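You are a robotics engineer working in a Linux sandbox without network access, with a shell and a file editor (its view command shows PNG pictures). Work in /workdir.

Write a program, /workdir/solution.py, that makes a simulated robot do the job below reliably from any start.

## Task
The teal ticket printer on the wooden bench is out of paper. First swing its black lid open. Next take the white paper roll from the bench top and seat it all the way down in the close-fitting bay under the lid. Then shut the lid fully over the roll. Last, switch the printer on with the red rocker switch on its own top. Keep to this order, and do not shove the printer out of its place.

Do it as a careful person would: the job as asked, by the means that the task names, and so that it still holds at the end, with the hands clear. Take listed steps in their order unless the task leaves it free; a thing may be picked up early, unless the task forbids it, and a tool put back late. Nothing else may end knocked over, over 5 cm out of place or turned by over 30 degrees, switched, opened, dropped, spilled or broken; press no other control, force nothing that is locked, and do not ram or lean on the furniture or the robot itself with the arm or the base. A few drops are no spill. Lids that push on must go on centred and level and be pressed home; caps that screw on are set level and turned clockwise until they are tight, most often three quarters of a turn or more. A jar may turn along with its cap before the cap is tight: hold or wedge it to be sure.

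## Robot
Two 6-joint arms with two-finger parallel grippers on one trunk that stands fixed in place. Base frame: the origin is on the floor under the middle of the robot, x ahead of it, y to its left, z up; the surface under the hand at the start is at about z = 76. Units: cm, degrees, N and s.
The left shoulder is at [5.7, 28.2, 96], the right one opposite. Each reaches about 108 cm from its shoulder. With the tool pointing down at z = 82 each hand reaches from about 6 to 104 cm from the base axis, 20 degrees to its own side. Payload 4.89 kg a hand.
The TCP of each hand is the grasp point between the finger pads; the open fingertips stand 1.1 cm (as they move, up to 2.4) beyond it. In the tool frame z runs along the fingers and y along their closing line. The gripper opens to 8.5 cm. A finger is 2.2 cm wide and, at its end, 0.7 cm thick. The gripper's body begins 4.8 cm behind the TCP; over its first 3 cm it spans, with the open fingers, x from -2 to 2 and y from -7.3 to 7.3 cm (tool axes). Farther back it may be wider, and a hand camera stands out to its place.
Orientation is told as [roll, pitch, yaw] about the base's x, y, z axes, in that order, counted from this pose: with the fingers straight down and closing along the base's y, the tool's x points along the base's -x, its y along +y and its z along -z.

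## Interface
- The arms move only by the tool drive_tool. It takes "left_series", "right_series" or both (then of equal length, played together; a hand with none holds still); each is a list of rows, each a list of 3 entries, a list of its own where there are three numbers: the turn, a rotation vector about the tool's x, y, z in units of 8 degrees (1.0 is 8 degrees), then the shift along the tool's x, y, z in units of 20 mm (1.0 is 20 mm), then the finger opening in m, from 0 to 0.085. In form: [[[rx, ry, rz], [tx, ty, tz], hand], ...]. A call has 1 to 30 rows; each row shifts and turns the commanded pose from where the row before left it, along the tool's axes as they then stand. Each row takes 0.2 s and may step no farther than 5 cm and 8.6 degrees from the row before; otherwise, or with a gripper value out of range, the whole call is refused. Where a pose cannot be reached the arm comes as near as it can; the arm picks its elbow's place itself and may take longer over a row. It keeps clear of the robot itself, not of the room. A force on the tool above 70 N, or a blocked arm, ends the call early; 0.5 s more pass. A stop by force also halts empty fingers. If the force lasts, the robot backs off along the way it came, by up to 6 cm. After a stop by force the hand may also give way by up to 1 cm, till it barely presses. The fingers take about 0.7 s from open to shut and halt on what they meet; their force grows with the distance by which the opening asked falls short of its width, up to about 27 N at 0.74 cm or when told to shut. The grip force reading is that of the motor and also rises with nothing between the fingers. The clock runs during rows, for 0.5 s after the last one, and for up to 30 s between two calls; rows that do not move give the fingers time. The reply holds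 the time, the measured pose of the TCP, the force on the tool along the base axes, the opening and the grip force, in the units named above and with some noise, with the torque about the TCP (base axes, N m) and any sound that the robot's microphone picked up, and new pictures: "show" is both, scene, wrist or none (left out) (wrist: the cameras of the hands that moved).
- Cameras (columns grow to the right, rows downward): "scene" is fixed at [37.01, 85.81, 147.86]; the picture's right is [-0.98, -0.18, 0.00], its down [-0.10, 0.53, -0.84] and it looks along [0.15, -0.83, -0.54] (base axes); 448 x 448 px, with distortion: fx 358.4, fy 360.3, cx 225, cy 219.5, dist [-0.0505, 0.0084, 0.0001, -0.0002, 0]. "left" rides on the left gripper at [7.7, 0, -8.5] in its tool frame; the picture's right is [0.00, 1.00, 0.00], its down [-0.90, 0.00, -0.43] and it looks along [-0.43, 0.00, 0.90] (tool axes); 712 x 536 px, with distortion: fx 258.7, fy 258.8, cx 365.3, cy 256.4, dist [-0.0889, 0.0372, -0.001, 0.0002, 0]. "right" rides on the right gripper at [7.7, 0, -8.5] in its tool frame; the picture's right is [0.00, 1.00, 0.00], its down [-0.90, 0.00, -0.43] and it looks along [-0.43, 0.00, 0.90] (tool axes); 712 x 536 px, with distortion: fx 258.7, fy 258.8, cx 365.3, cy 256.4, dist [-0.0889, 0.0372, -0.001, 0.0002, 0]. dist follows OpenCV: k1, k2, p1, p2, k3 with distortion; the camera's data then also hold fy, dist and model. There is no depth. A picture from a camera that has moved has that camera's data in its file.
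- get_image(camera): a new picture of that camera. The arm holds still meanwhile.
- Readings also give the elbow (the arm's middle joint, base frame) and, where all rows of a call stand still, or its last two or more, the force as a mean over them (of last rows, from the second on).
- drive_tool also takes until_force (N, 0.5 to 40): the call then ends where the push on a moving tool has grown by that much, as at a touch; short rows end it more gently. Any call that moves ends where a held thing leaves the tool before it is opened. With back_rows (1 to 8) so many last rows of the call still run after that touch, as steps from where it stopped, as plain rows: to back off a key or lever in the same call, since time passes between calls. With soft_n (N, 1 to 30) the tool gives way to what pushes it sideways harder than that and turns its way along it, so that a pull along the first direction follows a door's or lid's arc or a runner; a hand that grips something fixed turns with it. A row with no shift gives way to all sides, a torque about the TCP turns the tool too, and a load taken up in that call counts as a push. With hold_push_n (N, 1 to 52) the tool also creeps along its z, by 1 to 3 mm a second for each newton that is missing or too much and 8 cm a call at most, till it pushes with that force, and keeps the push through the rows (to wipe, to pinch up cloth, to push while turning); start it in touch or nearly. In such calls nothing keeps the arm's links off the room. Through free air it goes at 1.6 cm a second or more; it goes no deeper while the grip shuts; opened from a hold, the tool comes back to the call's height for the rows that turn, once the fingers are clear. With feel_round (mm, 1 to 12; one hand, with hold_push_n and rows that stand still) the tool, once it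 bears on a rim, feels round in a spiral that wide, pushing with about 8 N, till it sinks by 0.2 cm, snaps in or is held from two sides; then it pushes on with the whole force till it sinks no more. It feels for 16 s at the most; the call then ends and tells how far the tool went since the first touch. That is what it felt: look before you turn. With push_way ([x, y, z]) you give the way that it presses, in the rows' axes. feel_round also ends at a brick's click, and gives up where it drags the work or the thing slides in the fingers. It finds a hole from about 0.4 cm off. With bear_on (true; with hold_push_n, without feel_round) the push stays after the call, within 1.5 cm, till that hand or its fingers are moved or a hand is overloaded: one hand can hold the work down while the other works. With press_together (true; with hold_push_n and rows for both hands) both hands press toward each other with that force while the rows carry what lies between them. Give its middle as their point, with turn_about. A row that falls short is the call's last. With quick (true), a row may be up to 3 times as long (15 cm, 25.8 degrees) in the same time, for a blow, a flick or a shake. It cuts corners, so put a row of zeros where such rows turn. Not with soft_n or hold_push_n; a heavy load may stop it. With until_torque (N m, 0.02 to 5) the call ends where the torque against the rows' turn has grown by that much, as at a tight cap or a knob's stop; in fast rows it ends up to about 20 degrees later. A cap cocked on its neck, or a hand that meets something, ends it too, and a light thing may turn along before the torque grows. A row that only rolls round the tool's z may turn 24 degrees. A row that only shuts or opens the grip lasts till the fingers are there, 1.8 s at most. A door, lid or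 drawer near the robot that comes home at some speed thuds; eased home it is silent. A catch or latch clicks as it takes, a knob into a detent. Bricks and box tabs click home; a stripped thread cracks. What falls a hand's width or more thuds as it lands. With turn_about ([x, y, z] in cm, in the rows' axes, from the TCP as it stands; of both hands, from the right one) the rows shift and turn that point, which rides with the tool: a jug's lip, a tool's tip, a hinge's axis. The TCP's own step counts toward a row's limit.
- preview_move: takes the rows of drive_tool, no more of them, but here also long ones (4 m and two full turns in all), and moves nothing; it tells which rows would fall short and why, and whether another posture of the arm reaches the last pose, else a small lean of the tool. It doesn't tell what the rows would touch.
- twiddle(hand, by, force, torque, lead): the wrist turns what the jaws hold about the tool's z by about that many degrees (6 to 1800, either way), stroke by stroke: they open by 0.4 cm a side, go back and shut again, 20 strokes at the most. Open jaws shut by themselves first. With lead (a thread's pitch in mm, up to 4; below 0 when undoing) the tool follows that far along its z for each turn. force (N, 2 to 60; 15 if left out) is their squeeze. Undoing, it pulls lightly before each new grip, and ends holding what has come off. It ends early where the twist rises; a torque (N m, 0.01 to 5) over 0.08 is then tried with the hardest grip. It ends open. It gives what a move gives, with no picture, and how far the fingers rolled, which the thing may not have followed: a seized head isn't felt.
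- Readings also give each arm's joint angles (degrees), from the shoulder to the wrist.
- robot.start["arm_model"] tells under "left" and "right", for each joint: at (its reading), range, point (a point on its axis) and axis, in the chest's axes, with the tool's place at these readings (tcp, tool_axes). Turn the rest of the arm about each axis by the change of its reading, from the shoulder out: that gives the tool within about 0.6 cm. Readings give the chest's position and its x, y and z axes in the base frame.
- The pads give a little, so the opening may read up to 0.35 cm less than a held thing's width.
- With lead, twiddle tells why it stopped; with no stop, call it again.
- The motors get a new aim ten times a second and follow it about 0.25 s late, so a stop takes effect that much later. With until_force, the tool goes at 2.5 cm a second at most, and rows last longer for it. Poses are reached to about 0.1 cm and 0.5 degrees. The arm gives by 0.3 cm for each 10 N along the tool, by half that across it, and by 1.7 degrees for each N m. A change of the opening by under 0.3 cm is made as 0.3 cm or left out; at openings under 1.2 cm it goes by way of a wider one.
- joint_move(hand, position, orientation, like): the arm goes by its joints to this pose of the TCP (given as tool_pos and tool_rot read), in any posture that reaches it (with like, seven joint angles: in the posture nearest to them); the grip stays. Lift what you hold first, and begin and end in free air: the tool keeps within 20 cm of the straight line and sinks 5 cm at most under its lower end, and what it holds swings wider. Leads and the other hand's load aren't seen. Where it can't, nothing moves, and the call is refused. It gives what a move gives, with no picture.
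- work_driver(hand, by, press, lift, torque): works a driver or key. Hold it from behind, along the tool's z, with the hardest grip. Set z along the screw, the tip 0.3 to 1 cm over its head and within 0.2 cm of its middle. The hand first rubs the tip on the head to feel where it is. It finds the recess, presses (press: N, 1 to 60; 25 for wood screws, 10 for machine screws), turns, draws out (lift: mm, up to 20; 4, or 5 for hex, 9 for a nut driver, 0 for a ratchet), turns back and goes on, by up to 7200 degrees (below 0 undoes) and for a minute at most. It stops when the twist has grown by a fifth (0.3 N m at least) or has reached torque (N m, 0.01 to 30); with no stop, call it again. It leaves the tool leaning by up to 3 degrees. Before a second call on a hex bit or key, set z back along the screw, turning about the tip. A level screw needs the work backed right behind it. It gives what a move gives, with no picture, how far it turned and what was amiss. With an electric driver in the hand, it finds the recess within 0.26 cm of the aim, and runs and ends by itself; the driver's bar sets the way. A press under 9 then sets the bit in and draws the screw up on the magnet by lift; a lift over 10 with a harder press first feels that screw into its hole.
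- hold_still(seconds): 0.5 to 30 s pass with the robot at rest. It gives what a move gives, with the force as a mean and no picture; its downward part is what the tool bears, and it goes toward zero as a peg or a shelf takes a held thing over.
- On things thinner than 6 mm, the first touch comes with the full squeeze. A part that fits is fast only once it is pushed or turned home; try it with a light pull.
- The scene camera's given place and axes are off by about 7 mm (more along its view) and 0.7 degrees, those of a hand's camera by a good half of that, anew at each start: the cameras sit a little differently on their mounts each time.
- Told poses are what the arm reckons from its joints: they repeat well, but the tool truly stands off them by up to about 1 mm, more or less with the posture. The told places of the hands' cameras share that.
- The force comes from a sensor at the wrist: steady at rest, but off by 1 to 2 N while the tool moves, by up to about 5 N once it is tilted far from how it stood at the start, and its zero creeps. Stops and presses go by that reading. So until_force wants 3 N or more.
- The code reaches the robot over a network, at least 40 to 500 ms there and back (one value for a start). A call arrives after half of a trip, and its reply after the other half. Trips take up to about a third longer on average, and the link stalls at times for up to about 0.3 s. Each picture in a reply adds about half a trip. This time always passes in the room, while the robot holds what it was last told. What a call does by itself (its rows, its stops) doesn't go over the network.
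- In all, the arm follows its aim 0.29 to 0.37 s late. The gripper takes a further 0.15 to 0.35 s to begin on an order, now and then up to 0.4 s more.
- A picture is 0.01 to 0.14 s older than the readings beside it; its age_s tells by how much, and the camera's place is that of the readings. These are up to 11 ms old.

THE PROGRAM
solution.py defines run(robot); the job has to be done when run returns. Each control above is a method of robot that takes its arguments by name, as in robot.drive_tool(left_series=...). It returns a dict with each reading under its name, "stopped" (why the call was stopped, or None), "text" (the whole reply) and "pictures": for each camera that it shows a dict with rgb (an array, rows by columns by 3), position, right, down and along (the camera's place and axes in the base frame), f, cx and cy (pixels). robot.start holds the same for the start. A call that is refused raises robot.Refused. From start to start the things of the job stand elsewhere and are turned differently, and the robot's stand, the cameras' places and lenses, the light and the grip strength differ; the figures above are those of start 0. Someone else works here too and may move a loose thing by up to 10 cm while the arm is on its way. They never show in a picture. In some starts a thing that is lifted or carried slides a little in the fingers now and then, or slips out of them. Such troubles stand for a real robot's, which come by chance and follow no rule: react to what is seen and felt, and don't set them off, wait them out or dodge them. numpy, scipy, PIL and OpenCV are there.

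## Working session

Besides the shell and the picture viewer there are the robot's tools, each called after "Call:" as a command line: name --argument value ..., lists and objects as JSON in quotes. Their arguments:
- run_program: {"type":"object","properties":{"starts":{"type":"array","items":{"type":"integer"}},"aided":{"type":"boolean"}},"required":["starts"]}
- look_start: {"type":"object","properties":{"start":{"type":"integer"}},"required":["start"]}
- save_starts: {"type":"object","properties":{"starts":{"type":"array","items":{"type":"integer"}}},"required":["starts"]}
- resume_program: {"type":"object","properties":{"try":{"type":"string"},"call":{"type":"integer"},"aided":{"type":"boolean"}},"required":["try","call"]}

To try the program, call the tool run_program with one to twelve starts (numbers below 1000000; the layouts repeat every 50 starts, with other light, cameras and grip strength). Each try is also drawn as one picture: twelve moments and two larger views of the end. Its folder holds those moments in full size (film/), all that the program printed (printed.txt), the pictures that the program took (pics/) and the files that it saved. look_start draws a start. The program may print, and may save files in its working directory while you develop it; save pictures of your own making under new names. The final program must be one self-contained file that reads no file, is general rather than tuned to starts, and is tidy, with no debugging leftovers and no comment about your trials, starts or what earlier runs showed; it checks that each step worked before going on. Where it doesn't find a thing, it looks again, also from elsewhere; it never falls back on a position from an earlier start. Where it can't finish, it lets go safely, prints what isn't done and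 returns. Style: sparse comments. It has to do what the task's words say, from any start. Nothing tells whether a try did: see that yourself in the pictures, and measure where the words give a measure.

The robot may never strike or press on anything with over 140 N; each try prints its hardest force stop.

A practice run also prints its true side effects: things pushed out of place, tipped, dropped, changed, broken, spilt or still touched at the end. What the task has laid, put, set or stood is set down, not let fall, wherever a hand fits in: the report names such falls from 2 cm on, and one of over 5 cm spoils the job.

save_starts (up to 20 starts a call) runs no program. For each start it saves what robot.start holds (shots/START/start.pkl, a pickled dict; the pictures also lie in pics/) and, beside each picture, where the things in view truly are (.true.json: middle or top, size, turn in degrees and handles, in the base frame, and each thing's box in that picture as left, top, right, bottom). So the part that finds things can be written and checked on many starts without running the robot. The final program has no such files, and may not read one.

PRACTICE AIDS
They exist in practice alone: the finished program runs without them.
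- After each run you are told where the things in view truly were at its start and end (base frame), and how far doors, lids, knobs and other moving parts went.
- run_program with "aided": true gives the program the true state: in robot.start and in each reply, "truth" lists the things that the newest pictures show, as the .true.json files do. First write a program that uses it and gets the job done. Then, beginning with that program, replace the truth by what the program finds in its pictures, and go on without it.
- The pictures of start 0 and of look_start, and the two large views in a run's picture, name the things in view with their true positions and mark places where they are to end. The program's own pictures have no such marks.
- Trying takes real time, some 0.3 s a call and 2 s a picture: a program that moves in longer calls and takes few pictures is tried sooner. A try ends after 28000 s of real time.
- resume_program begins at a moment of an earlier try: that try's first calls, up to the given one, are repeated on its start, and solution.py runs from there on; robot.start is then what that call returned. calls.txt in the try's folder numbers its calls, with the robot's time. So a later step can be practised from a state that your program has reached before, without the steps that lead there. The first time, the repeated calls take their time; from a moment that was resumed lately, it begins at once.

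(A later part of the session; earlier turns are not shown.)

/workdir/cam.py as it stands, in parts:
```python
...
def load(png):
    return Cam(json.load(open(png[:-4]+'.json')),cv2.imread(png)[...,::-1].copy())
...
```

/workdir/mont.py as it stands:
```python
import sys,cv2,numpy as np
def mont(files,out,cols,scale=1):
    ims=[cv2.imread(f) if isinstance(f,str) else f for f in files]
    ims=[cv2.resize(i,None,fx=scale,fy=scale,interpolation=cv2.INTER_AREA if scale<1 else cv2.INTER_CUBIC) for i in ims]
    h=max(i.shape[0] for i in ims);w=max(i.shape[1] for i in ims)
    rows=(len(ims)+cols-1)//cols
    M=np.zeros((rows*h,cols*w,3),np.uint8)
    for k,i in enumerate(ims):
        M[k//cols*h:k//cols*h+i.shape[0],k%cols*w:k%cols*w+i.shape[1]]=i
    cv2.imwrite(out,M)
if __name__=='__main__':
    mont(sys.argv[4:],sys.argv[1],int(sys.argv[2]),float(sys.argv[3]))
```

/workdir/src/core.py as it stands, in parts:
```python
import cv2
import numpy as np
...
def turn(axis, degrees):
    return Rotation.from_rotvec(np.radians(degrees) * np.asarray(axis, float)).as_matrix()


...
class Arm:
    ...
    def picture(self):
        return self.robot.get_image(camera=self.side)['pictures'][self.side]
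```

```bash
cd /workdir && for d in runs/013_*; do echo "$d $(grep -E '^(H0|POP|OFF|SLIP)|SEAT|deck' $d/printed.txt | tr '\n' ' ')"; done; python3 - <<'E'
import pickle,glob,numpy as np
for d in sorted(glob.glob('runs/013_*')):
    L=pickle.load(open(d+'/log.pkl','rb'));o=d[5:]
    for e in L:
        t=e['truth'].get('ticket roll')
        if t and e['tag'] in('roll18','roll6','grasp'): o+=f" {e['tag']}{t['centre'][:2]}"
        if t and e['tag'] in('shut','lift','carry','over'): o+=f" {e['tag']}{((np.array(t['centre'])-e['pos'])@e['axes']).round(1)}{t['tilt']}"
    print(o)
E
ls runs/013_start1; grep -h -B8 POP runs/013_start25/printed.txt | cut -c1-110
```

```text
runs/013_start1 H0 0.05 touch True deck 0.11 POP 6 OFF [-0.03 -0.15 -3.26] 0 touch True SEAT [-6.85  0.36 -1.52] 
runs/013_start11 H0 -0.0 touch True deck -0.1 POP 3 OFF [-0.04 -0.31 -2.87] 0 touch True SEAT [-6.83  0.41 -1.92] 
runs/013_start13 H0 0.03 touch True deck -0.06 POP 4 OFF [-0.04 -0.26 -3.01] 0 touch True SEAT [-6.81  0.17 -1.82] 
runs/013_start20 H0 -0.02 touch True deck 0.07 POP 4 OFF [-0.03 -0.24 -2.85] 1 touch True SEAT [-6.86  0.37 -1.87] 
runs/013_start23 H0 -0.06 touch True deck -0.08 POP 4 OFF [ 0.08 -0.3  -3.86] 1 touch True SEAT [-6.89  0.34 -0.85] 
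runs/013_start24 H0 -0.02 touch True deck -0.05 POP 4 OFF [ 0.01 -0.34 -2.89] 1 touch True SEAT [-6.87  0.28 -1.87] 
runs/013_start25 H0 0.04 touch True deck -0.04 POP 5 OFF [-0.16 -0.43 -2.88] 0 touch True SEAT [-6.79  0.18 -1.91] 
runs/013_start3 H0 -0.03 touch True deck -0.16 POP 4 OFF [ 0.03 -0.3  -3.32] 0 touch True SEAT [-6.88  0.36 -1.49] 
runs/013_start34 H0 -0.0 touch True deck -0.04 POP 4 OFF [-0.01 -0.4  -2.98] 0 touch True SEAT [-6.89  0.24 -1.85] 
runs/013_start4 H0 0.04 touch True deck -0.03 POP 4 OFF [ 0.01 -0.29 -2.88] 0 touch True SEAT [-6.94  0.23 -1.91] 
runs/013_start6 H0 0.1 touch True deck -0.04 POP 3 OFF [-0.03 -0.33 -4.03] 1 touch True SEAT [-6.81  0.2  -0.69] 
runs/013_start9 H0 -0.0 touch True deck -0.01 POP 5 OFF [ 0.   -0.33 -2.9 ] 0 touch True SEAT [-6.87  0.17 -1.91] 
013_start1 roll18[29.6, -3.4] roll6[29.6, -3.4] grasp[29.6, -3.4] shut[1.  0.1 2.9]0 lift[1.  0.  2.8]0 carry[1.1 0.1 3. ]0 over[ 1.2 -0.   3. ]0
013_start11 roll18[51.0, -6.6] roll6[51.0, -6.6] grasp[51.0, -6.6] shut[ 0.9 -0.   2.8]0 lift[ 0.9 -0.   2.7]0 carry[ 0.9 -0.   2.7]0 over[ 0.9 -0.1  2.7]0
013_start13 roll18[34.3, -41.6] roll6[34.3, -41.6] grasp[34.3, -41.6] shut[1.  0.  2.8]0 lift[1.  0.  2.8]0 carry[ 1.  -0.   2.9]0 over[ 1.1 -0.1  2.8]0
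013_start20 roll18[40.9, -30.1] roll6[40.9, -30.1] grasp[40.9, -30.1] shut[1.  0.1 2.8]0 lift[1.1 0.  2.7]0 carry[1.  0.  2.8]1 over[ 1.  -0.   2.7]1
013_start23 roll18[45.4, -37.4] roll6[45.4, -37.4] grasp[45.4, -37.4] shut[0.8 0.  2.8]0 lift[0.9 0.  2.8]1 carry[1.2 0.1 3.3]1 over[1.4 0.1 3.6]1
013_start24 roll18[34.7, -36.9] roll6[34.7, -36.9] grasp[34.7, -36.9] shut[ 1.  -0.   2.8]0 lift[ 0.9 -0.   2.8]0 carry[0.9 0.  2.8]0 over[0.9 0.  2.8]1
013_start25 roll18[47.5, 5.4] roll6[47.5, 5.4] grasp[47.5, 5.4] shut[ 1.  -0.1  2.7]0 lift[ 1.  -0.1  2.7]0 carry[ 1.  -0.1  2.8]0 over[ 0.8 -0.1  2.8]0
013_start3 roll18[27.8, -27.0] roll6[27.8, -27.0] grasp[27.8, -27.0] shut[ 1.  -0.1  2.8]0 lift[1.  0.  2.8]0 carry[1.  0.1 2.9]0 over[1.1 0.  3.1]0
013_start34 roll18[25.0, -6.6] roll6[25.0, -6.6] grasp[25.0, -6.6] shut[0.9 0.  2.8]0 lift[0.9 0.  2.8]0 carry[ 0.9 -0.   2.8]0 over[ 0.9 -0.   2.9]0
013_start4 roll18[30.5, -12.2] roll6[30.5, -12.2] grasp[30.5, -12.2] shut[ 0.9 -0.   2.7]0 lift[0.9 0.  2.7]0 carry[ 1.  -0.1  2.8]0 over[1.  0.  2.7]0
013_start6 roll18[40.6, 2.4] roll6[40.6, 2.4] grasp[40.6, 2.4] shut[ 0.9 -0.1  2.6]0 lift[ 1.  -0.   2.6]0 carry[ 1.2 -0.1  3.3]1 over[ 1.4 -0.   3.8]1
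013_start9 roll18[46.3, -7.0] roll6[46.3, -7.0] grasp[46.3, -7.0] shut[1.  0.  2.7]0 lift[0.9 0.  2.7]0 carry[ 0.9 -0.   2.7]0 over[ 0.9 -0.   2.8]0
calls.txt
film
film.png
log.pkl
pics
printed.txt
solution.py
touch True deck -0.04
  r t=34.4 p=[83.49, 16.28, 86.99] F=[0.0, -0.3, 25.5] w=0.0 g=26.5 err=[-0.05 -0.03 -0.05] q=59.9,-19.3 stop=
  l t=36.5 p=[88.66, 18.3, 89.0] F=[-2.8, -1.2, -0.3] w=3.99 g=36.8 err=[-0.06 -0.06  0.04] q=58.5,-157.2 stop
  l t=37.4 p=[88.68, 18.3, 89.0] F=[-5.0, 0.5, -1.6] w=3.99 g=36.8 err=[-0.12  0.02 -0.14] q=58.0,-157.1 stop=
  l t=38.3 p=[88.68, 18.3, 89.01] F=[-4.8, 0.4, -4.7] w=3.99 g=36.6 err=[-0.15  0.01 -0.33] q=58.0,-157.1 stop
  l t=39.1 p=[88.68, 18.3, 89.02] F=[-4.9, 0.7, -8.0] w=3.99 g=36.8 err=[-0.19  0.   -0.52] q=58.0,-157.0 stop
  l t=40.0 p=[88.69, 18.3, 89.04] F=[-7.9, 1.1, -10.4] w=3.99 g=36.9 err=[-0.22 -0.01 -0.7 ] q=57.8,-157.0 sto
  l t=40.9 p=[88.84, 18.33, 90.06] F=[-6.0, 1.2, -0.6] w=3.99 g=36.7 err=[-0.12  0.01  0.12] q=57.5,-157.1 sto
POP 5
```

```bash
cd /workdir && cat > data.py <<'E'
import pickle,glob,json,numpy as np,cv2,os
def load_run(d):
    L=pickle.load(open(d+'/log.pkl','rb'))
    pics=[(f,json.load(open(f))) for f in sorted(glob.glob(d+'/pics/*_left.json')) if '/000_' not in f]
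    k=0
    for e in L:
        while np.abs(np.array(pics[k][1]['position'])-e['pic']['position']).max()>.02: k+=1
        e['file']=pics[k][0][:-5]+'.png';k+=1
        e['pic']['rgb']=cv2.imread(e['file'])[...,::-1].copy()
    return L
def runs(pat='runs/013_*'): return sorted(glob.glob(pat),key=lambda d:int(d.split('start')[1]))
def get(L,tag): return [e for e in L if e['tag']==tag][-1]
if __name__=='__main__':
    import sys
    from mont import mont
    mont([get(load_run(d),sys.argv[1])['file'] for d in runs()],'v/m.png',4,.65)
E
python3 data.py B; cp v/m.png v/m1.png; python3 data.py over; cat runs/013_start1/pics/002_left.json
```

```text
cat: runs/013_start1/pics/002_left.json: No such file or directory
```

View /workdir/v/m.png

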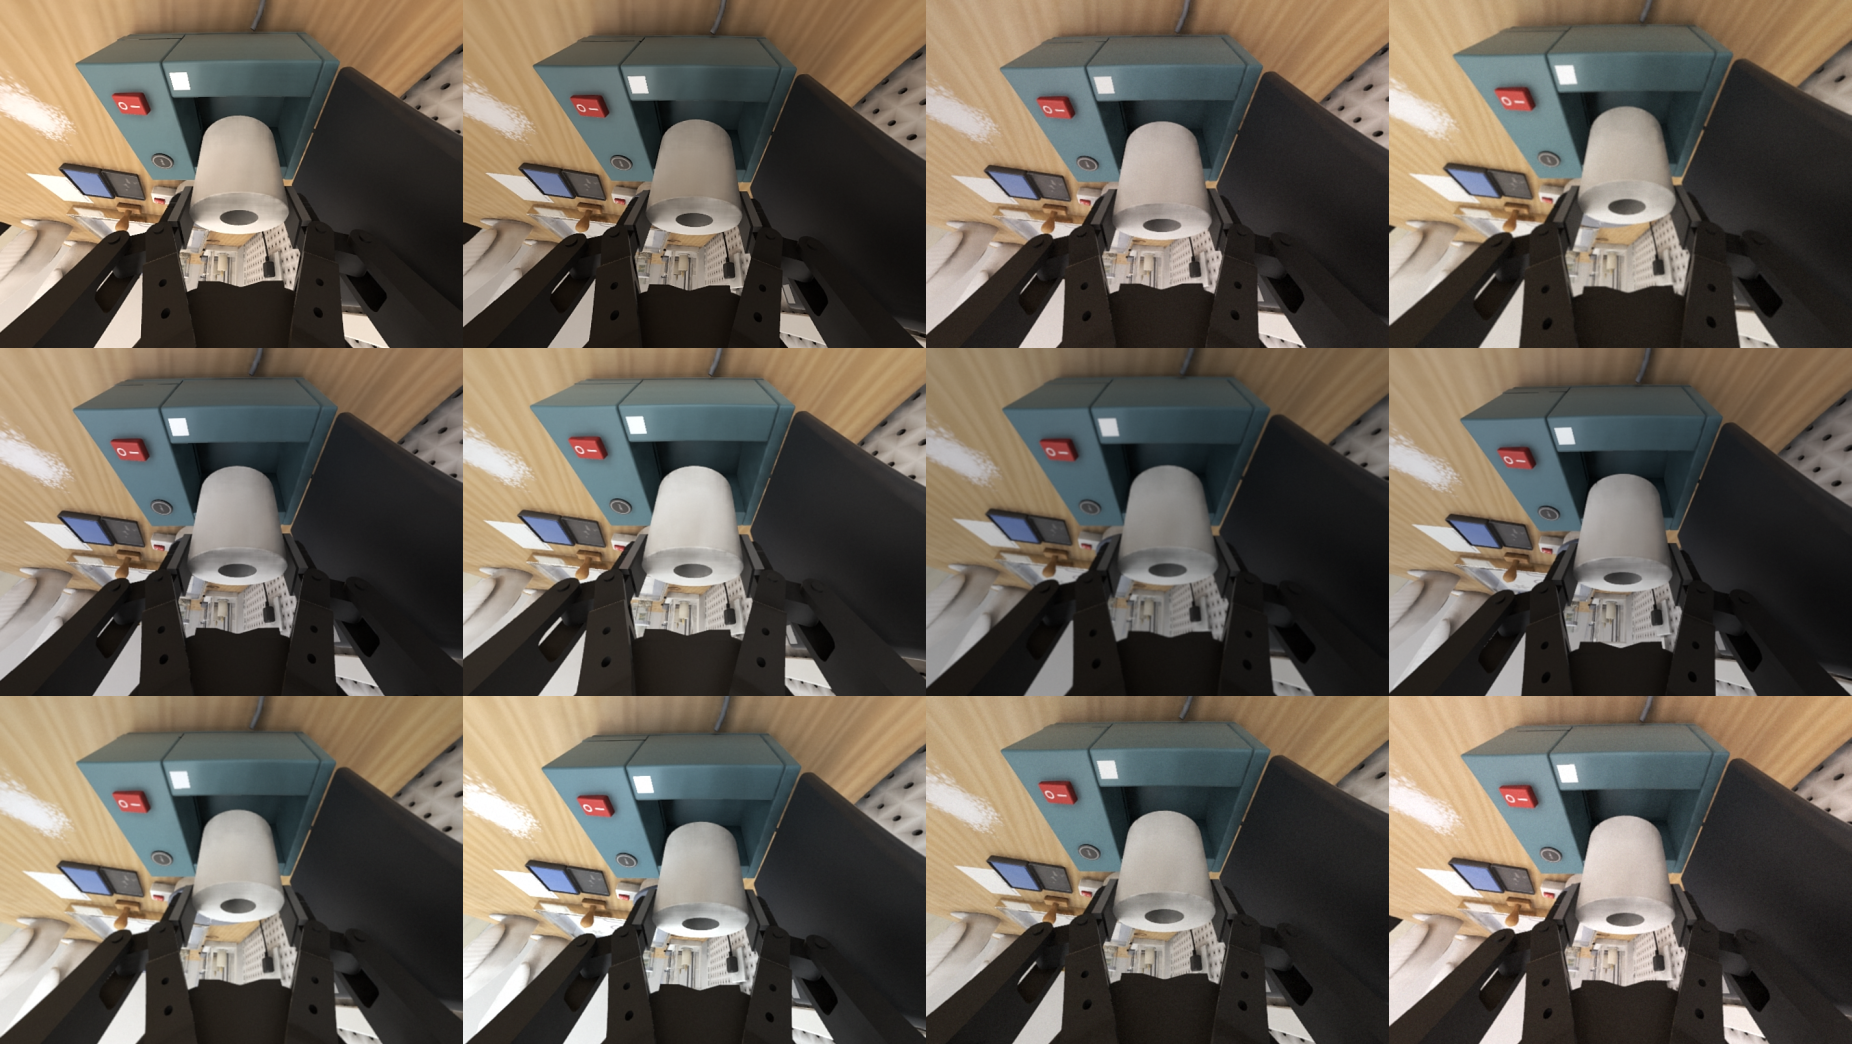

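```bash
cd /workdir && cat > src/vision.py <<'E'


def unit(vectors):
    return vectors / np.maximum(np.linalg.norm(vectors, axis=-1, keepdims=True), 1e-9)


def grid(xs, ys, z):
    return np.array([(x, y, z) for x in xs for y in ys], float)


class View:
    """A picture and its camera. `jaws` is the opening of the hand that carries the camera, if any."""

    def __init__(self, picture, jaws=None, mount=np.zeros(6)):
        self.rgb = cv2.GaussianBlur(np.float32(picture['rgb']), (0, 0), 0.7)
        self.jaws = jaws
        self.told = np.array(picture['position']), np.array([picture[k] for k in ('right', 'down', 'along')]).T
        self.focal = np.array([picture['f'], picture.get('fy', picture['f'])])
        self.centre = np.array([picture['cx'], picture['cy']])
        self.dist = picture.get('dist', [0] * 5)
        self.remount(mount)

    def remount(self, mount):
        """Corrects the told place by a shift and a turn in the camera's own axes."""
        pos, axes = self.told
        self.eye, self.axes = pos + axes @ mount[:3], axes @ turn(mount[3:], 1)

    def flatten(self, points):
        local = (points - self.eye) @ self.axes
        return local[..., :2] / np.maximum(local[..., 2:], 0.01)

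    def distort(self, xy):
        k1, k2, p1, p2, k3 = self.dist
        x, y = np.moveaxis(np.clip(xy, -2.2, 2.2), -1, 0)
        r2 = np.minimum(x * x + y * y, 4.5)
        gain = 1 + r2 * (k1 + r2 * (k2 + r2 * k3))
        return np.stack([x * gain + 2 * p1 * x * y + p2 * (r2 + 2 * x * x),
                         y * gain + 2 * p2 * x * y + p1 * (r2 + 2 * y * y)], -1)

    def project(self, points):
        return self.distort(self.flatten(points)) * self.focal + self.centre

    def on_level(self, pixel, z):
        seen = xy = (np.asarray(pixel) - self.centre) / self.focal
        for _ in range(12):
            xy = xy + seen - self.distort(xy)
        ray = self.axes @ [*xy, 1]
        return self.eye + ray * (z - self.eye[2]) / min(ray[2], -1e-3)

    def shows(self, points):
        pixels = self.project(points)
        inside = ((pixels > 3) & (pixels < np.array(self.rgb.shape[1::-1]) - 4)).all(-1)
        if self.jaws is None:
            return inside
        x, y = np.moveaxis(self.flatten(points), -1, 0)
        return inside & ~((y > 0.08 + 0.008 * self.jaws) & ((abs(x) > 0.042 * self.jaws) | (y > 0.65)))

    def sample(self, pixels):
        flat = np.float32(pixels).reshape(len(pixels), -1, 2)
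        colours = cv2.remap(self.rgb, flat, None, cv2.INTER_LINEAR, borderMode=cv2.BORDER_REPLICATE)
        return colours.reshape(*pixels.shape[:-1], 3)

    def colours(self, points):
        return self.sample(self.project(points))

    def edges(self, points, tangents, reach):
        """For each point of an outline: the image normal, the nearby edge's pixel and its strength."""
        pixels = self.project(points)
        along = unit(self.project(points + 0.05 * tangents) - pixels)
        normal = along[:, ::-1] * [1, -1]
        steps = np.arange(-reach - 1, reach + 1.1, 0.5)
        line = pixels[:, None] + steps[:, None] * normal[:, None]
        profile = np.sqrt(sum(self.sample(line + k * along[:, None]) for k in (-2, 0, 2)) / 3)
        slope = np.linalg.norm(profile[:, 4:] - profile[:, :-4], axis=-1)
        peak = np.pad((slope[:, 1:-1] >= slope[:, 2:]) & (slope[:, 1:-1] >= slope[:, :-2]), ((0, 0), (1, 1)))
        rating = peak * np.sqrt(slope) * np.exp(-(steps[2:-2] / reach) ** 2)
        best, rows = rating.argmax(1), np.arange(len(points))
        return normal, line[rows, best + 2], (slope * peak)[rows, best]


def fit_outline(views, outline, place, start, prior, spread, reaches):
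    """Fits parameters so that a model's outline lies on the pictures' edges.

    outline(view, params) gives the visible points and tangents in the model's frame, place(params) that
    frame's origin and axes. Returns the parameters and, for each view, the share of its outline that was met.
    """
    params = np.array(start, float)
    for reach in reaches:
        origin, axes = place(params)
        found = []
        for view in views:
            points, tangents = outline(view, params)
            keep = view.shows(origin + points @ axes.T)
            if keep.sum() < 20:
                return params, [0.0] * len(views)
            points, tangents = points[keep], tangents[keep]
            normal, pixels, strength = view.edges(origin + points @ axes.T, tangents @ axes.T, reach)
            found.append((view, points, normal, pixels, strength > 0.5))

        def misses(params):
            origin, axes = place(params)
            return [np.where(clear, ((view.project(origin + points @ axes.T) - pixels) * normal).sum(1), 99)
                    for view, points, normal, pixels, clear in found]

        for _ in range(4):
            miss = np.concatenate(misses(params))
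            slopes = np.array([np.concatenate(misses(params + 0.01 * e)) - miss for e in np.eye(len(params))]) / 0.01
            weighted = slopes * 0.2 / (1 + (miss / (0.3 * reach)) ** 2) ** 2
            stiffness = 1 / np.square(spread)
            params = params - np.linalg.solve(weighted @ slopes.T + np.diag(stiffness),
                                              weighted @ miss + stiffness * (params - prior))
    return params, [float(np.mean(abs(miss) < 2)) for miss in misses(params)]


def box_edges(box, eye, top=False):
    """Points and tangents on a box's silhouette as seen from eye, with `top` on all of its top's rim too."""
    box = np.array(box, float)
    facing = np.array([eye < box[0], eye > box[1]])
    points, tangents = [], []
    for axis, i, j in itertools.product(range(3), (0, 1), (0, 1)):
        a, b = (axis + 1) % 3, (axis + 2) % 3
        low, high = box[:, axis]
        line = np.zeros((max(3, int((high - low) / 0.6)), 3))
        line[:, a], line[:, b] = box[i, a], box[j, b]
        line[:, axis] = np.linspace(low + 0.35, high - 0.35, len(line))
        if top and axis < 2:
            wanted = line[0, 2] == box[1, 2]
        else:
            wanted = facing[i, a] != facing[j, b]
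        if wanted:
            points += list(line)
            tangents += [np.eye(3)[axis]] * len(line)
    return np.reshape(points, (-1, 3)), np.reshape(tangents, (-1, 3))


def behind(box, eye, points):
    sight = np.where(abs(points - eye) < 1e-6, 1e-6, points - eye)
    cuts = (np.array(box)[:, None] - eye) / sight
    enter, leave = cuts.min(0).max(1), cuts.max(0).min(1)
    return (enter < leave - 0.003) & (enter < 0.99) & (leave > 0)


class Printer:
    """Its frame: origin on the middle of the lid's hinge, x toward the back, y to the left, z up."""

    HINGE_HEIGHT = 9.4
    BODY = [(-18, -6.8, -9.4), (0, 6.8, -0.6)]
    LID = [(-12, -6.8, -0.5), (0, 6.8, 0.5)]
    BAY = [(-11.9, -4.1, -8.2), (-1.3, 4.1, -0.6)]
    ROCKER = [(-16.3, 3.25, -0.6), (-14.1, 4.75, -0.1)]

    def __init__(self, origin, yaw):
        self.origin, self.yaw = np.array(origin, float), float(yaw)

    @property
    def axes(self):
        return turn(Z, self.yaw)

    def at(self, *point, lid=0):
        return self.origin + self.axes @ turn(Y, lid) @ point

    def local(self, point):
        return (point - self.origin) @ self.axes

    def lid_outline(self, eye, angle):
        swing = turn(Y, angle)
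        points, tangents = (part @ swing.T for part in box_edges(self.LID, eye @ swing))
        keep = ~behind(self.BODY, eye, points)
        return points[keep], tangents[keep]

    def outline(self, view, angle):
        eye, swing = self.local(view.eye), turn(Y, angle)
        parts = [box_edges(self.BODY, eye, top=True), box_edges(self.ROCKER, eye)]
        if angle > 45:
            parts.append(box_edges(self.BAY, eye, top=True))
        points, tangents = (np.vstack(part) for part in zip(*parts))
        keep = ~behind(self.BODY, eye, points) & ~behind(self.LID, eye @ swing, points @ swing)
        if angle > 0:
            return points[keep], tangents[keep]
        keep &= points[:, 0] < self.LID[0][0]
        lid_points, lid_tangents = self.lid_outline(eye, 0)
        return np.vstack([points[keep], lid_points]), np.vstack([tangents[keep], lid_tangents])

    def survey(self, views):
        """Fits the shut printer and the camera's mount to views from several sides."""
        def place(params):
            self.origin, self.yaw = params[:3], params[3]
            for view in views:
                view.remount(params[4:])
            return self.origin, self.axes

        start = np.r_[self.origin, self.yaw, np.zeros(6)]
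        params, shares = fit_outline(views, lambda view, _: self.outline(view, 0), place, start, start,
                                     [3, 3, 1, 10] + [0.3] * 6, (16, 12, 8, 5, 3, 3))
        return params[4:], min(shares)

    def track(self, view, angle):
        """Refits its place on the bench; keeps the old one where the picture doesn't bear the new one out."""
        def place(params):
            return np.r_[params[:2], self.origin[2]], turn(Z, params[2])

        start = np.r_[self.origin[:2], self.yaw]
        params, (share,) = fit_outline([view], lambda view, _: self.outline(view, angle), place, start, start,
                                       [1, 1, 4], (14, 8, 5, 3))
        if share > 0.55:
            self.origin, self.yaw = place(params)[0], params[2]
        return share

    def lid_angle(self, view):
        """The angle at which the lid's face is dark up to its rim and no farther."""
        eye = self.local(view.eye)

        def rating(angle):
            points, tangents = (part @ self.axes.T for part in self.lid_outline(eye, angle))
            keep = view.shows(points + self.origin)
            if keep.sum() < 12:
                return 0
            points, tangents = points[keep] + self.origin, tangents[keep]
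            pixels = view.project(points)
            normal = unit(view.project(points + 0.05 * tangents) - pixels)[:, ::-1] * [1, -1]
            inward = view.project(points + 0.02 * (self.at(-6, 0, 0, lid=angle) - points)) - pixels
            normal *= np.sign((normal * inward).sum(1, keepdims=True))
            inner, outer = (view.sample(pixels + k * normal).max(1) + 5 for k in (4, -4))
            return np.clip(np.log(outer / inner), -0.5, 0.5).sum() / (len(points) + 8)

        ratings = [rating(angle) for angle in range(102)]
        return int(np.argmax(ratings)), max(ratings)


def spot_printer(view, bench):
    """Looks for a red rocker on a teal deck beside a black lid. Returns a rating up to 1 and the printer."""
    deck = np.vstack([grid((-17.3, -15, -12.9), (-6, -0.6, 1.8, 6), -0.6), grid((-17.3, -12.9), (-3, 4), -0.6)])
    lid = grid((-11, -8, -4, -1), (-5.8, -2, 2, 5.8), 0.5)
    rocker = np.mean(Printer.ROCKER, 0)
    red, green, blue = np.moveaxis(view.rgb + 4, -1, 0)
    _, _, stats, centres = cv2.connectedComponentsWithStats(np.uint8((red > 1.6 * green) & (red > 1.5 * blue)
                                                                     & (green < 1.35 * blue) & (red > 60)))
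    best = 0, None
    for area, centre in zip(stats[1:, 4], centres[1:]):
        spot = view.on_level(centre, bench + Printer.HINGE_HEIGHT + rocker[2])
        size = area * (np.linalg.norm(spot - view.eye) / view.focal[0]) ** 2
        if area < 4 or not 0.3 < size < 9 or np.linalg.norm(spot[:2]) > 130:
            continue
        yaws = np.arange(-180, 180, 2)
        points = spot + np.array([(np.vstack([deck, lid]) - rocker) @ turn(Z, -yaw) for yaw in yaws])
        r, g, b = np.moveaxis(view.colours(points) + 4, -1, 0)
        tint, shown, n = (g - r) / (g + r), view.shows(points), len(deck)
        teal = (shown & (tint > 0.07) & (b < 1.45 * g))[:, :n]
        black = (shown & (abs(tint) < 0.06))[:, n:] & (g[:, n:] < 0.85 * np.median(g[:, :n], 1, keepdims=True))
        ratings = teal.mean(1) * black.mean(1)
        i = np.argmax(sum(np.roll(ratings, k) for k in range(-3, 4)))
        if ratings[i] > best[0]:
            best = ratings[i], Printer(spot - turn(Z, yaws[i]) @ rocker, yaws[i])
    return best
E
sed -i 's/^import cv2$/import itertools\n\nimport cv2/' src/core.py
cat > mk.sh <<'E'
cd /workdir; cat src/core.py src/vision.py src/roll.py 2>/dev/null > lib.py
E
sh mk.sh; cat > t_spot.py <<'E'
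from lib import *
import pickle,json,glob
for s in range(40):
    st=pickle.load(open(f'shots/{s}/start.pkl','rb'))
    T={t['name']:t for f in glob.glob(f'shots/{s}/pics/*.true.json') for t in json.load(open(f))['things']}
    pv=np.array(T['printer lid']['pivot']);o=f'{s:2d}'
    for k,p in st['pictures'].items():
        r,pr=spot_printer(View(p,None if k=='scene' else 8.5),76)
        o+=f' | {k[0]} {r:.2f} '+(f'{np.linalg.norm(pr.origin-pv):5.1f} {pr.yaw-15:5.0f}' if pr else ' '*11)
    print(o)
E
time python3 t_spot.py
```

```text
 0 | s 0.94   1.9    -1 | r 0.00             | l 1.00   0.4     1
 1 | s 0.69   1.3    -3 | r 0.00             | l 0.00            
 2 | s 0.88   0.0    -1 | r 0.00             | l 0.56   0.2     1
 3 | s 0.94   1.0    -1 | r 0.00             | l 1.00   0.9    -1
 4 | s 0.94   1.0    -1 | r 0.00             | l 0.77   0.7     3
 5 | s 0.88   1.1     1 | r 0.00             | l 0.88   0.4     1
 6 | s 0.94   1.1    -1 | r 0.00             | l 0.02  31.9  -173
 7 | s 0.00             | r 0.00             | l 0.82   0.5     1
 8 | s 0.75   1.9    -3 | r 0.00             | l 0.09   3.8   -13
 9 | s 0.94   0.8    -1 | r 0.01  29.0  -135 | l 0.25   1.1    -3
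10 | s 0.88   2.0     1 | r 0.00             | l 0.75   0.5     3
11 | s 0.94   1.3    -3 | r 0.00             | l 1.00   0.7    -1
12 | s 0.06   1.8   -11 | r 0.00             | l 0.47   0.6     1
13 | s 0.94   0.5    -1 | r 0.00             | l 0.56   1.0    -3
14 | s 0.94   0.8    -3 | r 0.00             | l 0.00            
15 | s 0.38   0.6    -1 | r 0.00             | l 0.94   0.7     1
16 | s 0.82   3.0    -3 | r 0.00             | l 0.70   1.4     3
17 | s 0.94   1.0    -3 | r 0.00             | l 0.35   1.8     5
18 | s 0.66   2.5    -5 | r 0.00             | l 0.88   0.4     1
19 | s 0.00             | r 0.00             | l 0.00            
20 | s 0.38   0.8    -5 | r 0.00  22.0   -93 | l 1.00   0.4     1
21 | s 0.00             | r 0.00             | l 0.94   0.5     1
22 | s 0.94   1.7     1 | r 0.00             | l 0.12   1.9    -9
23 | s 1.00   0.6    -1 | r 0.00             | l 0.60   0.4    -1
24 | s 1.00   1.6    -1 | r 0.00             | l 0.70   1.4     3
25 | s 1.00   0.3    -1 | r 0.00             | l 0.00            
26 | s 0.88   0.3    -1 | r 0.00             | l 0.47   0.6     3
27 | s 1.00   1.5    -1 | r 0.00             | l 0.30   0.8     3
28 | s 1.00   1.6    -1 | r 0.00             | l 0.61   1.2     5
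29 | s 0.81   2.1    -3 | r 0.00             | l 0.66   0.8    -1
30 | s 0.94   1.0    -1 | r 0.00             | l 0.19   1.8     7
31 | s 0.69   3.3    -3 | r 0.00             | l 0.46   0.5    -1
32 | s 0.82   1.2    -5 | r 0.00             | l 0.31   0.1     1
33 | s 0.94   2.1    -3 | r 0.00             | l 0.94   0.3    -1
34 | s 0.81   1.9    -1 | r 0.00             | l 0.52   1.3     5
35 | s 0.00             | r 0.03  20.8   -83 | l 1.00   0.8    -1
36 | s 0.23   2.8     7 | r 0.00             | l 0.03  31.1  -167
37 | s 0.00             | r 0.00             | l 0.11   2.1    -9
38 | s 0.81   2.2    -3 | r 0.00             | l 0.88   0.5     1
39 | s 0.81   2.2    -3 | r 0.03  17.6   -75 | l 0.70   0.5     3
real	0m2.121s
user	0m1.980s
sys	0m0.288s
```

```bash
cd /workdir && cat > t_fit.py <<'E'
from lib import *
from data import *
import time
np.set_printoptions(precision=2,suppress=True,linewidth=200,floatmode='fixed',sign=' ')
def true_printer(e):
    return Printer(np.array(e['truth']['printer lid']['pivot'])+[-.03,.02,0],15)
def draw(v,pr,ang):
    im=np.uint8(v.rgb[...,::-1]).copy();im=cv2.resize(im,None,fx=2,fy=2)
    p,t=pr.outline(v,ang)
    if ang>0: p=np.vstack([p,pr.lid_outline(pr.local(v.eye),ang)[0]])
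    P=pr.origin+p@pr.axes.T
    for q,s in zip(v.project(P),v.shows(P)): cv2.circle(im,tuple(int(x) for x in (q*2+.5)*4),6,(0,255,0) if s else (0,0,255),-1,cv2.LINE_AA,2)
    return im
if __name__=='__main__':
  for d in runs():
    L=load_run(d);V=[View(get(L,t)['pic'],get(L,t)['width']) for t in 'ABC'];tp=true_printer(get(L,'A'))
    r,pr=spot_printer(V[0],76);e0=tp.local(pr.origin);y0=pr.yaw-15
    t=time.process_time();mount,q=pr.survey(V);t=time.process_time()-t
    o=f'{d[9:]:8s} r={r:.2f} {np.linalg.norm(e0):.1f} {y0:3.0f} -> {tp.local(pr.at(-10,0,0))-[-10,0,0]} {pr.yaw-15:5.2f} q={q:.2f} m={mount} {t:.1f}s\n        '
    ims=[draw(v,pr,0) for v in V]
    for tag in('D','over','E','front2','C2','B3'):
        e=get(L,tag);v=View(e['pic'],e['width'],mount);a,ar=pr.lid_angle(v);q=pr.track(v,a if a>1 else 0);T=e['truth']['printer lid']
        o+=f" {tag} {a}/{T['now']:.0f}({ar:.2f}) q{q:.2f}{(tp.local(pr.at(-10,0,0))-[-10,0,0])[:2]}"
        if tag in('D','over','front2'): ims.append(draw(v,pr,a))
    print(o)
    if d.endswith('start13'):
        from mont import mont;mont(ims,'v/m.png',3,.47)
E
python3 t_fit.py
```

```text
start1   r=1.00 0.6  -1 -> [-0.08 -0.09 -0.22]  0.19 q=0.94 m=[ 0.00  0.26  0.14 -0.07 -0.05  0.14] 0.1s
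         D 72/96(0.12) q0.73[-0.05 -0.00] over 62/96(0.07) q0.60[-0.07 -0.09] E 74/100(0.16) q0.81[ 0.02  0.01] front2 100/100(0.42) q0.93[ 0.10 -0.09] C2 0/-0(0.35) q0.91[-0.06 -0.03] B3 1/-0(0.42) q0.95[-0.10  0.02]
start3   r=1.00 0.7  -1 -> [-0.06  0.00 -0.55] -0.22 q=0.97 m=[ 0.34 -0.24  0.08 -0.02  0.13  0.01] 0.1s
         D 59/96(0.27) q0.74[-0.02  0.02] over 62/96(0.07) q0.58[-0.07 -0.11] E 68/100(0.19) q0.74[ 0.00  0.03] front2 100/100(0.42) q0.97[ 0.17 -0.03] C2 0/-0(0.41) q0.98[ 0.06 -0.06] B3 1/-0(0.39) q0.97[ 0.02 -0.02]
start4   r=1.00 0.6  -1 -> [ 0.03 -0.09 -0.29]  0.23 q=0.96 m=[ 0.18  0.08  0.04 -0.06  0.07  0.19] 0.1s
         D 71/96(0.12) q0.74[-0.03 -0.06] over 93/96(0.07) q0.62[-0.04 -0.15] E 74/97(0.17) q0.78[-0.00 -0.04] front2 98/97(0.42) q0.97[ 0.15 -0.13] C2 0/-0(0.39) q0.92[ 0.08 -0.13] B3 1/-0(0.40) q0.97[ 0.03 -0.08]
start6   r=1.00 0.6  -1 -> [ 0.07  0.12 -0.18]  0.28 q=0.80 m=[ 0.10  0.32  0.49 -0.33  0.07  0.02] 0.1s
         D 17/97(0.11) q0.95[ 0.13  0.18] over 61/97(0.05) q0.65[ 0.02  0.13] E 100/100(0.07) q0.72[ 0.08  0.18] front2 101/100(0.41) q0.96[ 0.22  0.13] C2 0/-0(0.42) q0.89[ 0.21  0.09] B3 0/-0(0.41) q0.94[ 0.10  0.17]
start9   r=1.00 0.7  -1 -> [-0.01  0.09 -0.26]  0.23 q=0.96 m=[ 0.07  0.25  0.06 -0.46  0.02  0.11] 0.1s
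         D 18/97(0.12) q0.97[-0.06  0.08] over 95/97(0.10) q0.67[-0.13  0.07] E 100/100(0.14) q0.77[ 0.02  0.12] front2 100/100(0.42) q0.93[ 0.11  0.07] C2 0/-0(0.39) q0.92[ 0.05  0.08] B3 1/-0(0.39) q0.99[-0.02  0.13]
start11  r=1.00 0.4   1 -> [-0.01  0.07 -0.40]  0.05 q=0.96 m=[ 0.46  0.22  0.26  0.04  0.19  0.14] 0.1s
         D 79/96(0.17) q0.71[ 0.02  0.13] over 63/96(0.07) q0.60[-0.06  0.04] E 85/100(0.17) q0.78[ 0.04  0.11] front2 100/100(0.42) q0.94[ 0.17  0.05] C2 0/-0(0.41) q0.93[ 0.10  0.02] B3 1/-0(0.40) q0.94[ 0.06  0.09]
start13  r=1.00 0.5  -1 -> [ 0.03 -0.11 -0.32] -0.15 q=0.91 m=[-0.21  0.15  0.20 -0.47 -0.18  0.02] 0.1s
         D 76/97(0.13) q0.70[ 0.00 -0.08] over 60/97(0.06) q0.61[-0.05 -0.14] E 101/100(0.18) q0.72[ 0.14 -0.06] front2 100/100(0.42) q0.97[ 0.21 -0.12] C2 0/-0(0.41) q0.89[ 0.12 -0.10] B3 0/-0(0.42) q0.99[ 0.16 -0.10]
start20  r=1.00 0.6  -1 -> [-0.05 -0.02 -0.34]  0.12 q=0.92 m=[ 0.28 -0.35 -0.02  0.06  0.12  0.11] 0.1s
         D 72/97(0.19) q0.77[-0.07 -0.00] over 93/97(0.09) q0.67[-0.13 -0.08] E 68/100(0.19) q0.78[-0.02  0.01] front2 100/100(0.42) q0.91[ 0.10 -0.06] C2 1/-0(0.39) q0.91[ 0.07 -0.03] B3 1/-0(0.40) q0.97[ 0.05  0.01]
start23  r=1.00 0.4  -1 -> [-0.02  0.07 -0.45] -0.21 q=0.93 m=[ 0.05 -0.06 -0.03 -0.02  0.15  0.15] 0.1s
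         D 72/96(0.15) q0.79[ 0.00  0.08] over 61/96(0.05) q0.70[-0.06  0.04] E 75/100(0.18) q0.71[ 0.03  0.11] front2 100/100(0.43) q0.96[ 0.11  0.15] C2 0/-0(0.42) q0.97[ 0.05  0.06] B3 0/-0(0.41) q0.97[ 0.06  0.10]
start24  r=0.94 0.2  -1 -> [ 0.03  0.06 -0.33]  0.11 q=0.95 m=[-0.06 -0.27 -0.18 -0.09 -0.12  0.07] 0.1s
         D 58/96(0.18) q0.75[ 0.03  0.07] over 61/96(0.07) q0.61[-0.01 -0.00] E 72/100(0.19) q0.78[ 0.08  0.10] front2 100/100(0.42) q0.99[ 0.27  0.01] C2 1/-0(0.38) q0.95[ 0.14  0.04] B3 1/-0(0.40) q0.96[ 0.10  0.05]
start25  r=1.00 0.7  -1 -> [ 0.15 -0.04 -0.31]  0.03 q=0.89 m=[-0.06  0.41  0.36 -0.38 -0.02  0.10] 0.1s
         D 11/97(0.13) q0.97[ 0.15 -0.03] over 67/97(0.07) q0.59[ 0.14 -0.10] E 81/100(0.15) q0.77[ 0.26 -0.02] front2 100/100(0.41) q0.96[ 0.39 -0.09] C2 0/-0(0.41) q0.89[ 0.28 -0.11] B3 1/-0(0.42) q0.97[ 0.28 -0.06]
start34  r=1.00 0.6  -1 -> [-0.01 -0.03 -0.33]  0.03 q=0.93 m=[ 0.09  0.14  0.22 -0.21  0.04  0.13] 0.1s
         D 11/96(0.11) q0.95[-0.01 -0.03] over 66/96(0.06) q0.66[-0.05 -0.10] E 80/100(0.14) q0.81[ 0.03 -0.00] front2 100/100(0.42) q0.97[ 0.14 -0.06] C2 0/-0(0.38) q0.91[-0.01 -0.09] B3 0/-0(0.43) q0.96[-0.03 -0.10]
```

View /workdir/v/m.png

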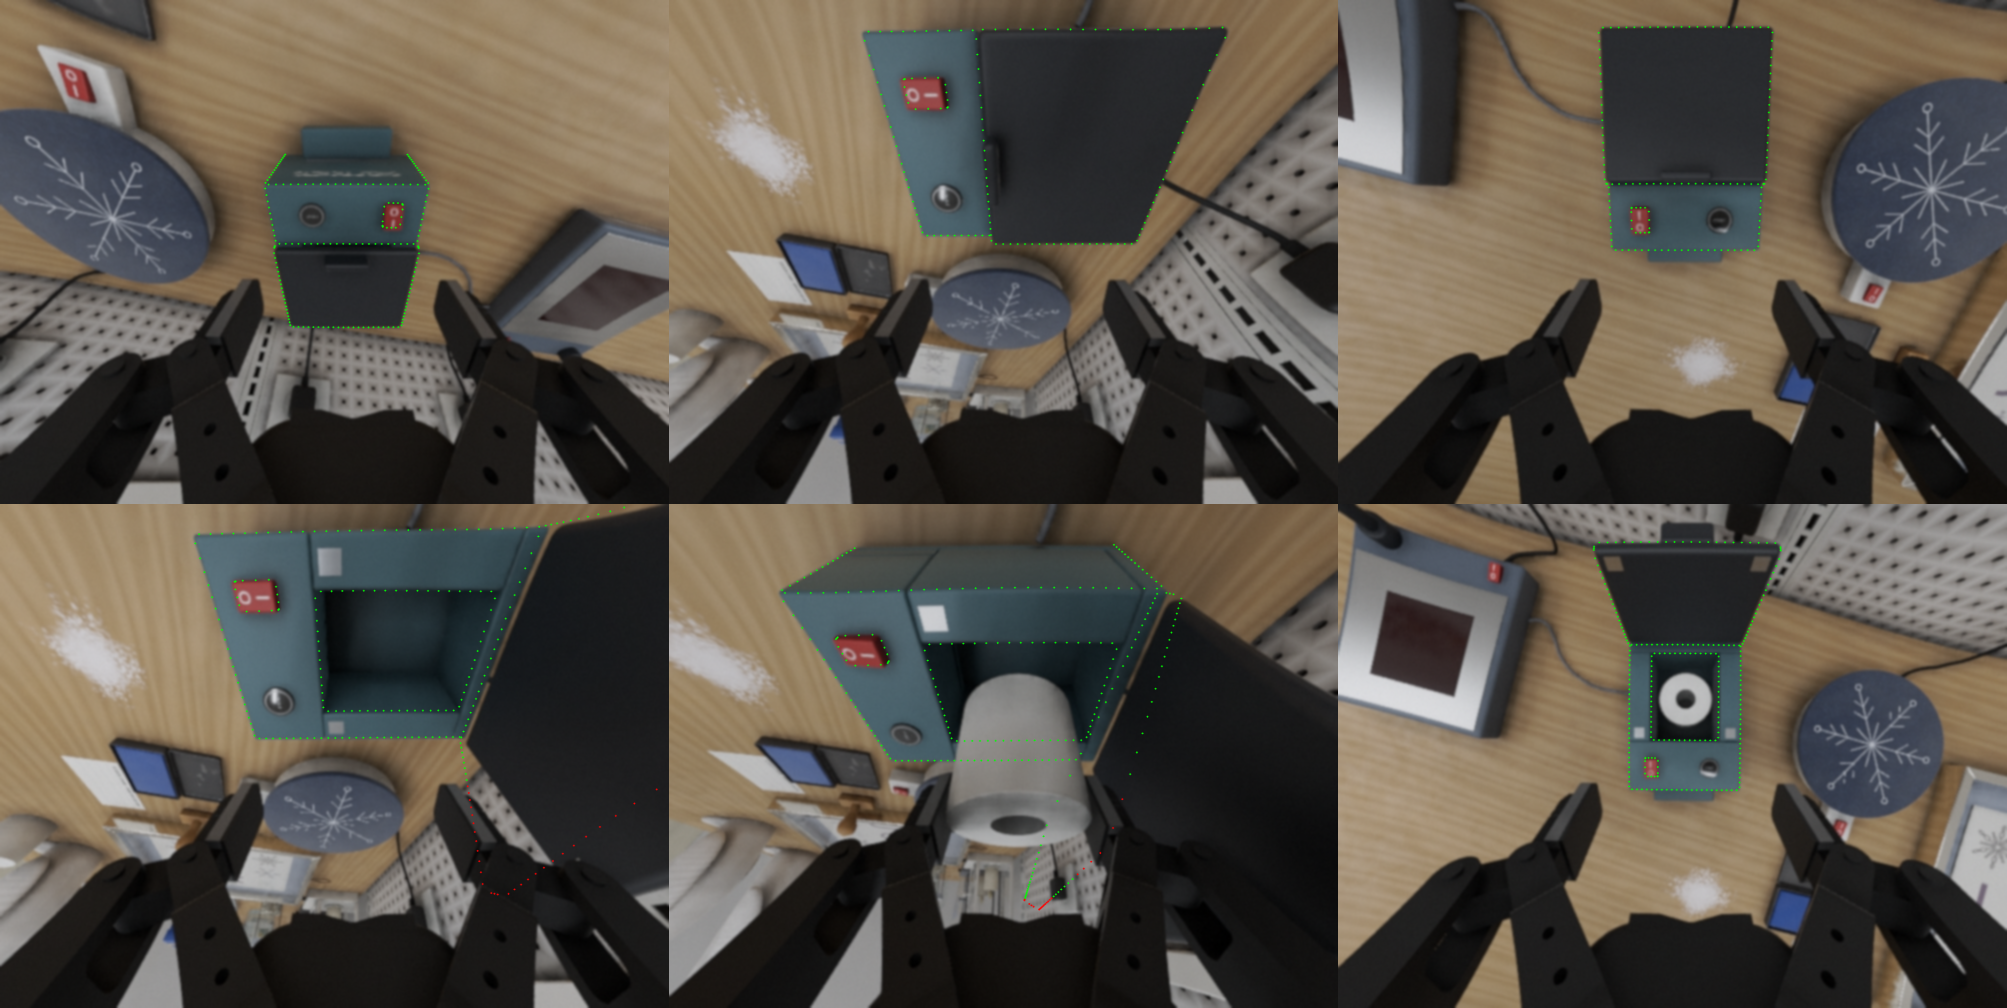

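```bash
cd /workdir && cat > t_dims.py <<'E'
from t_fit import *
from collections import defaultdict
R=defaultdict(list)
for d in runs():
    L=load_run(d);V=[View(get(L,t)['pic'],get(L,t)['width']) for t in 'ABC'];tp=true_printer(get(L,'A'))
    pr=Printer(tp.origin,15)
    def place(params):
        pr.origin,pr.yaw=params[:3],params[3]
        for v in V: v.remount(params[4:])
        return pr.origin,pr.axes
    st=np.r_[pr.origin,15,np.zeros(6)]
    p,_=fit_outline(V,lambda v,_:pr.outline(v,0),place,st,st,[3,3,.005,10]+[.3]*6,(12,8,5,3,3));mount=p[4:]
    for tag in('A','B','C','front','D','over'):
        e=get(L,tag);v=View(e['pic'],e['width'],mount);ang=0 if len(tag)==1 and tag!='D' else 97
        if ang: pr.track(v,ang)
        P,T=pr.outline(v,ang);W=pr.origin+P@pr.axes.T;k=v.shows(W);P,T,W=P[k],T[k],W[k]
        n,px,s=v.edges(W,T@pr.axes.T,6)
        for i in range(len(P)):
            ax=int(np.argmax(T[i]))
            if ax==2 or s[i]<.5: continue
            dirn=np.eye(3)[1-ax]
            g=(v.project(W[i]+.1*pr.axes@dirn)-v.project(W[i]))@n[i]/.1
            R[('uv'[1-ax],round(P[i,1-ax],2),round(P[i,2],2)),tag].append((px[i]-v.project(W[i]))@n[i]/g)
for key in sorted({k for k,_ in R}):
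    print(key[0],float(key[1]),'z',float(key[2]),' '.join(f"{t}:{np.median(R[key,t]):+.2f}" for t in('A','B','C','front','D','over') if len(R[key,t])>10))
E
python3 t_dims.py; python3 - <<'E'
from t_fit import *
from mont import mont
L=load_run('runs/013_start25')
ims=[]
for t,(x0,y0,x1,y1) in(('D',(180,20,620,300)),('front',(260,120,480,330))):
    im=get(L,t)['pic']['rgb'][y0:y1,x0:x1,::-1];im=np.uint8(255*(im/255)**.55);ims.append(cv2.resize(im,None,fx=800/im.shape[0]*.9,fy=800/im.shape[0]*.9,interpolation=cv2.INTER_CUBIC))
cv2.imwrite('v/m.png',np.hstack([i[:719] for i in ims]))
E
```

```text
u -18.0 z -0.6 A:+0.04 B:+0.00 C:+0.00 front:+0.00 D:+0.00 over:+0.00
u -16.3 z -0.6 A:+0.00
u -16.3 z -0.1 B:-0.12 C:-0.13 front:-0.06 D:-0.14 over:-0.03
u -14.1 z -0.6 B:+0.03 C:-0.08 front:+0.00 D:+0.06 over:+0.00
u -14.1 z -0.1 A:+0.25
u -12.0 z -0.5 A:+0.00 C:-0.12
u -12.0 z 0.5 B:+0.01
u -11.9 z -0.6 front:-0.11 D:-0.15 over:-0.14
u -1.3 z -0.6 front:+0.11 D:+0.24 over:+0.25
u 0.0 z 0.5 A:+0.00 B:+0.00 C:+0.00
v -6.8 z -0.6 A:-0.06 B:+0.00 C:-0.09 front:+0.00 D:-0.05 over:-0.07
v -6.8 z 0.5 A:+0.00 B:+0.10 C:+0.00
v -4.1 z -0.6 front:-0.12 D:-0.18 over:-0.18
v 3.25 z -0.6 A:+0.00 C:+0.04 front:+0.00
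v 3.25 z -0.1 B:-0.03 D:-0.08 over:-0.09
v 4.1 z -0.6 front:+0.17 D:+0.09 over:+0.11
v 4.75 z -0.6 B:+0.05 D:+0.02 over:+0.03
v 4.75 z -0.1 A:+0.10 C:+0.08 front:+0.11
v 6.8 z -0.6 A:-0.04 B:+0.07 C:+0.00 front:+0.00 D:+0.00 over:-0.02
v 6.8 z -0.5 B:+0.00
v 6.8 z 0.5 A:-0.15 B:+0.02 C:-0.10
```

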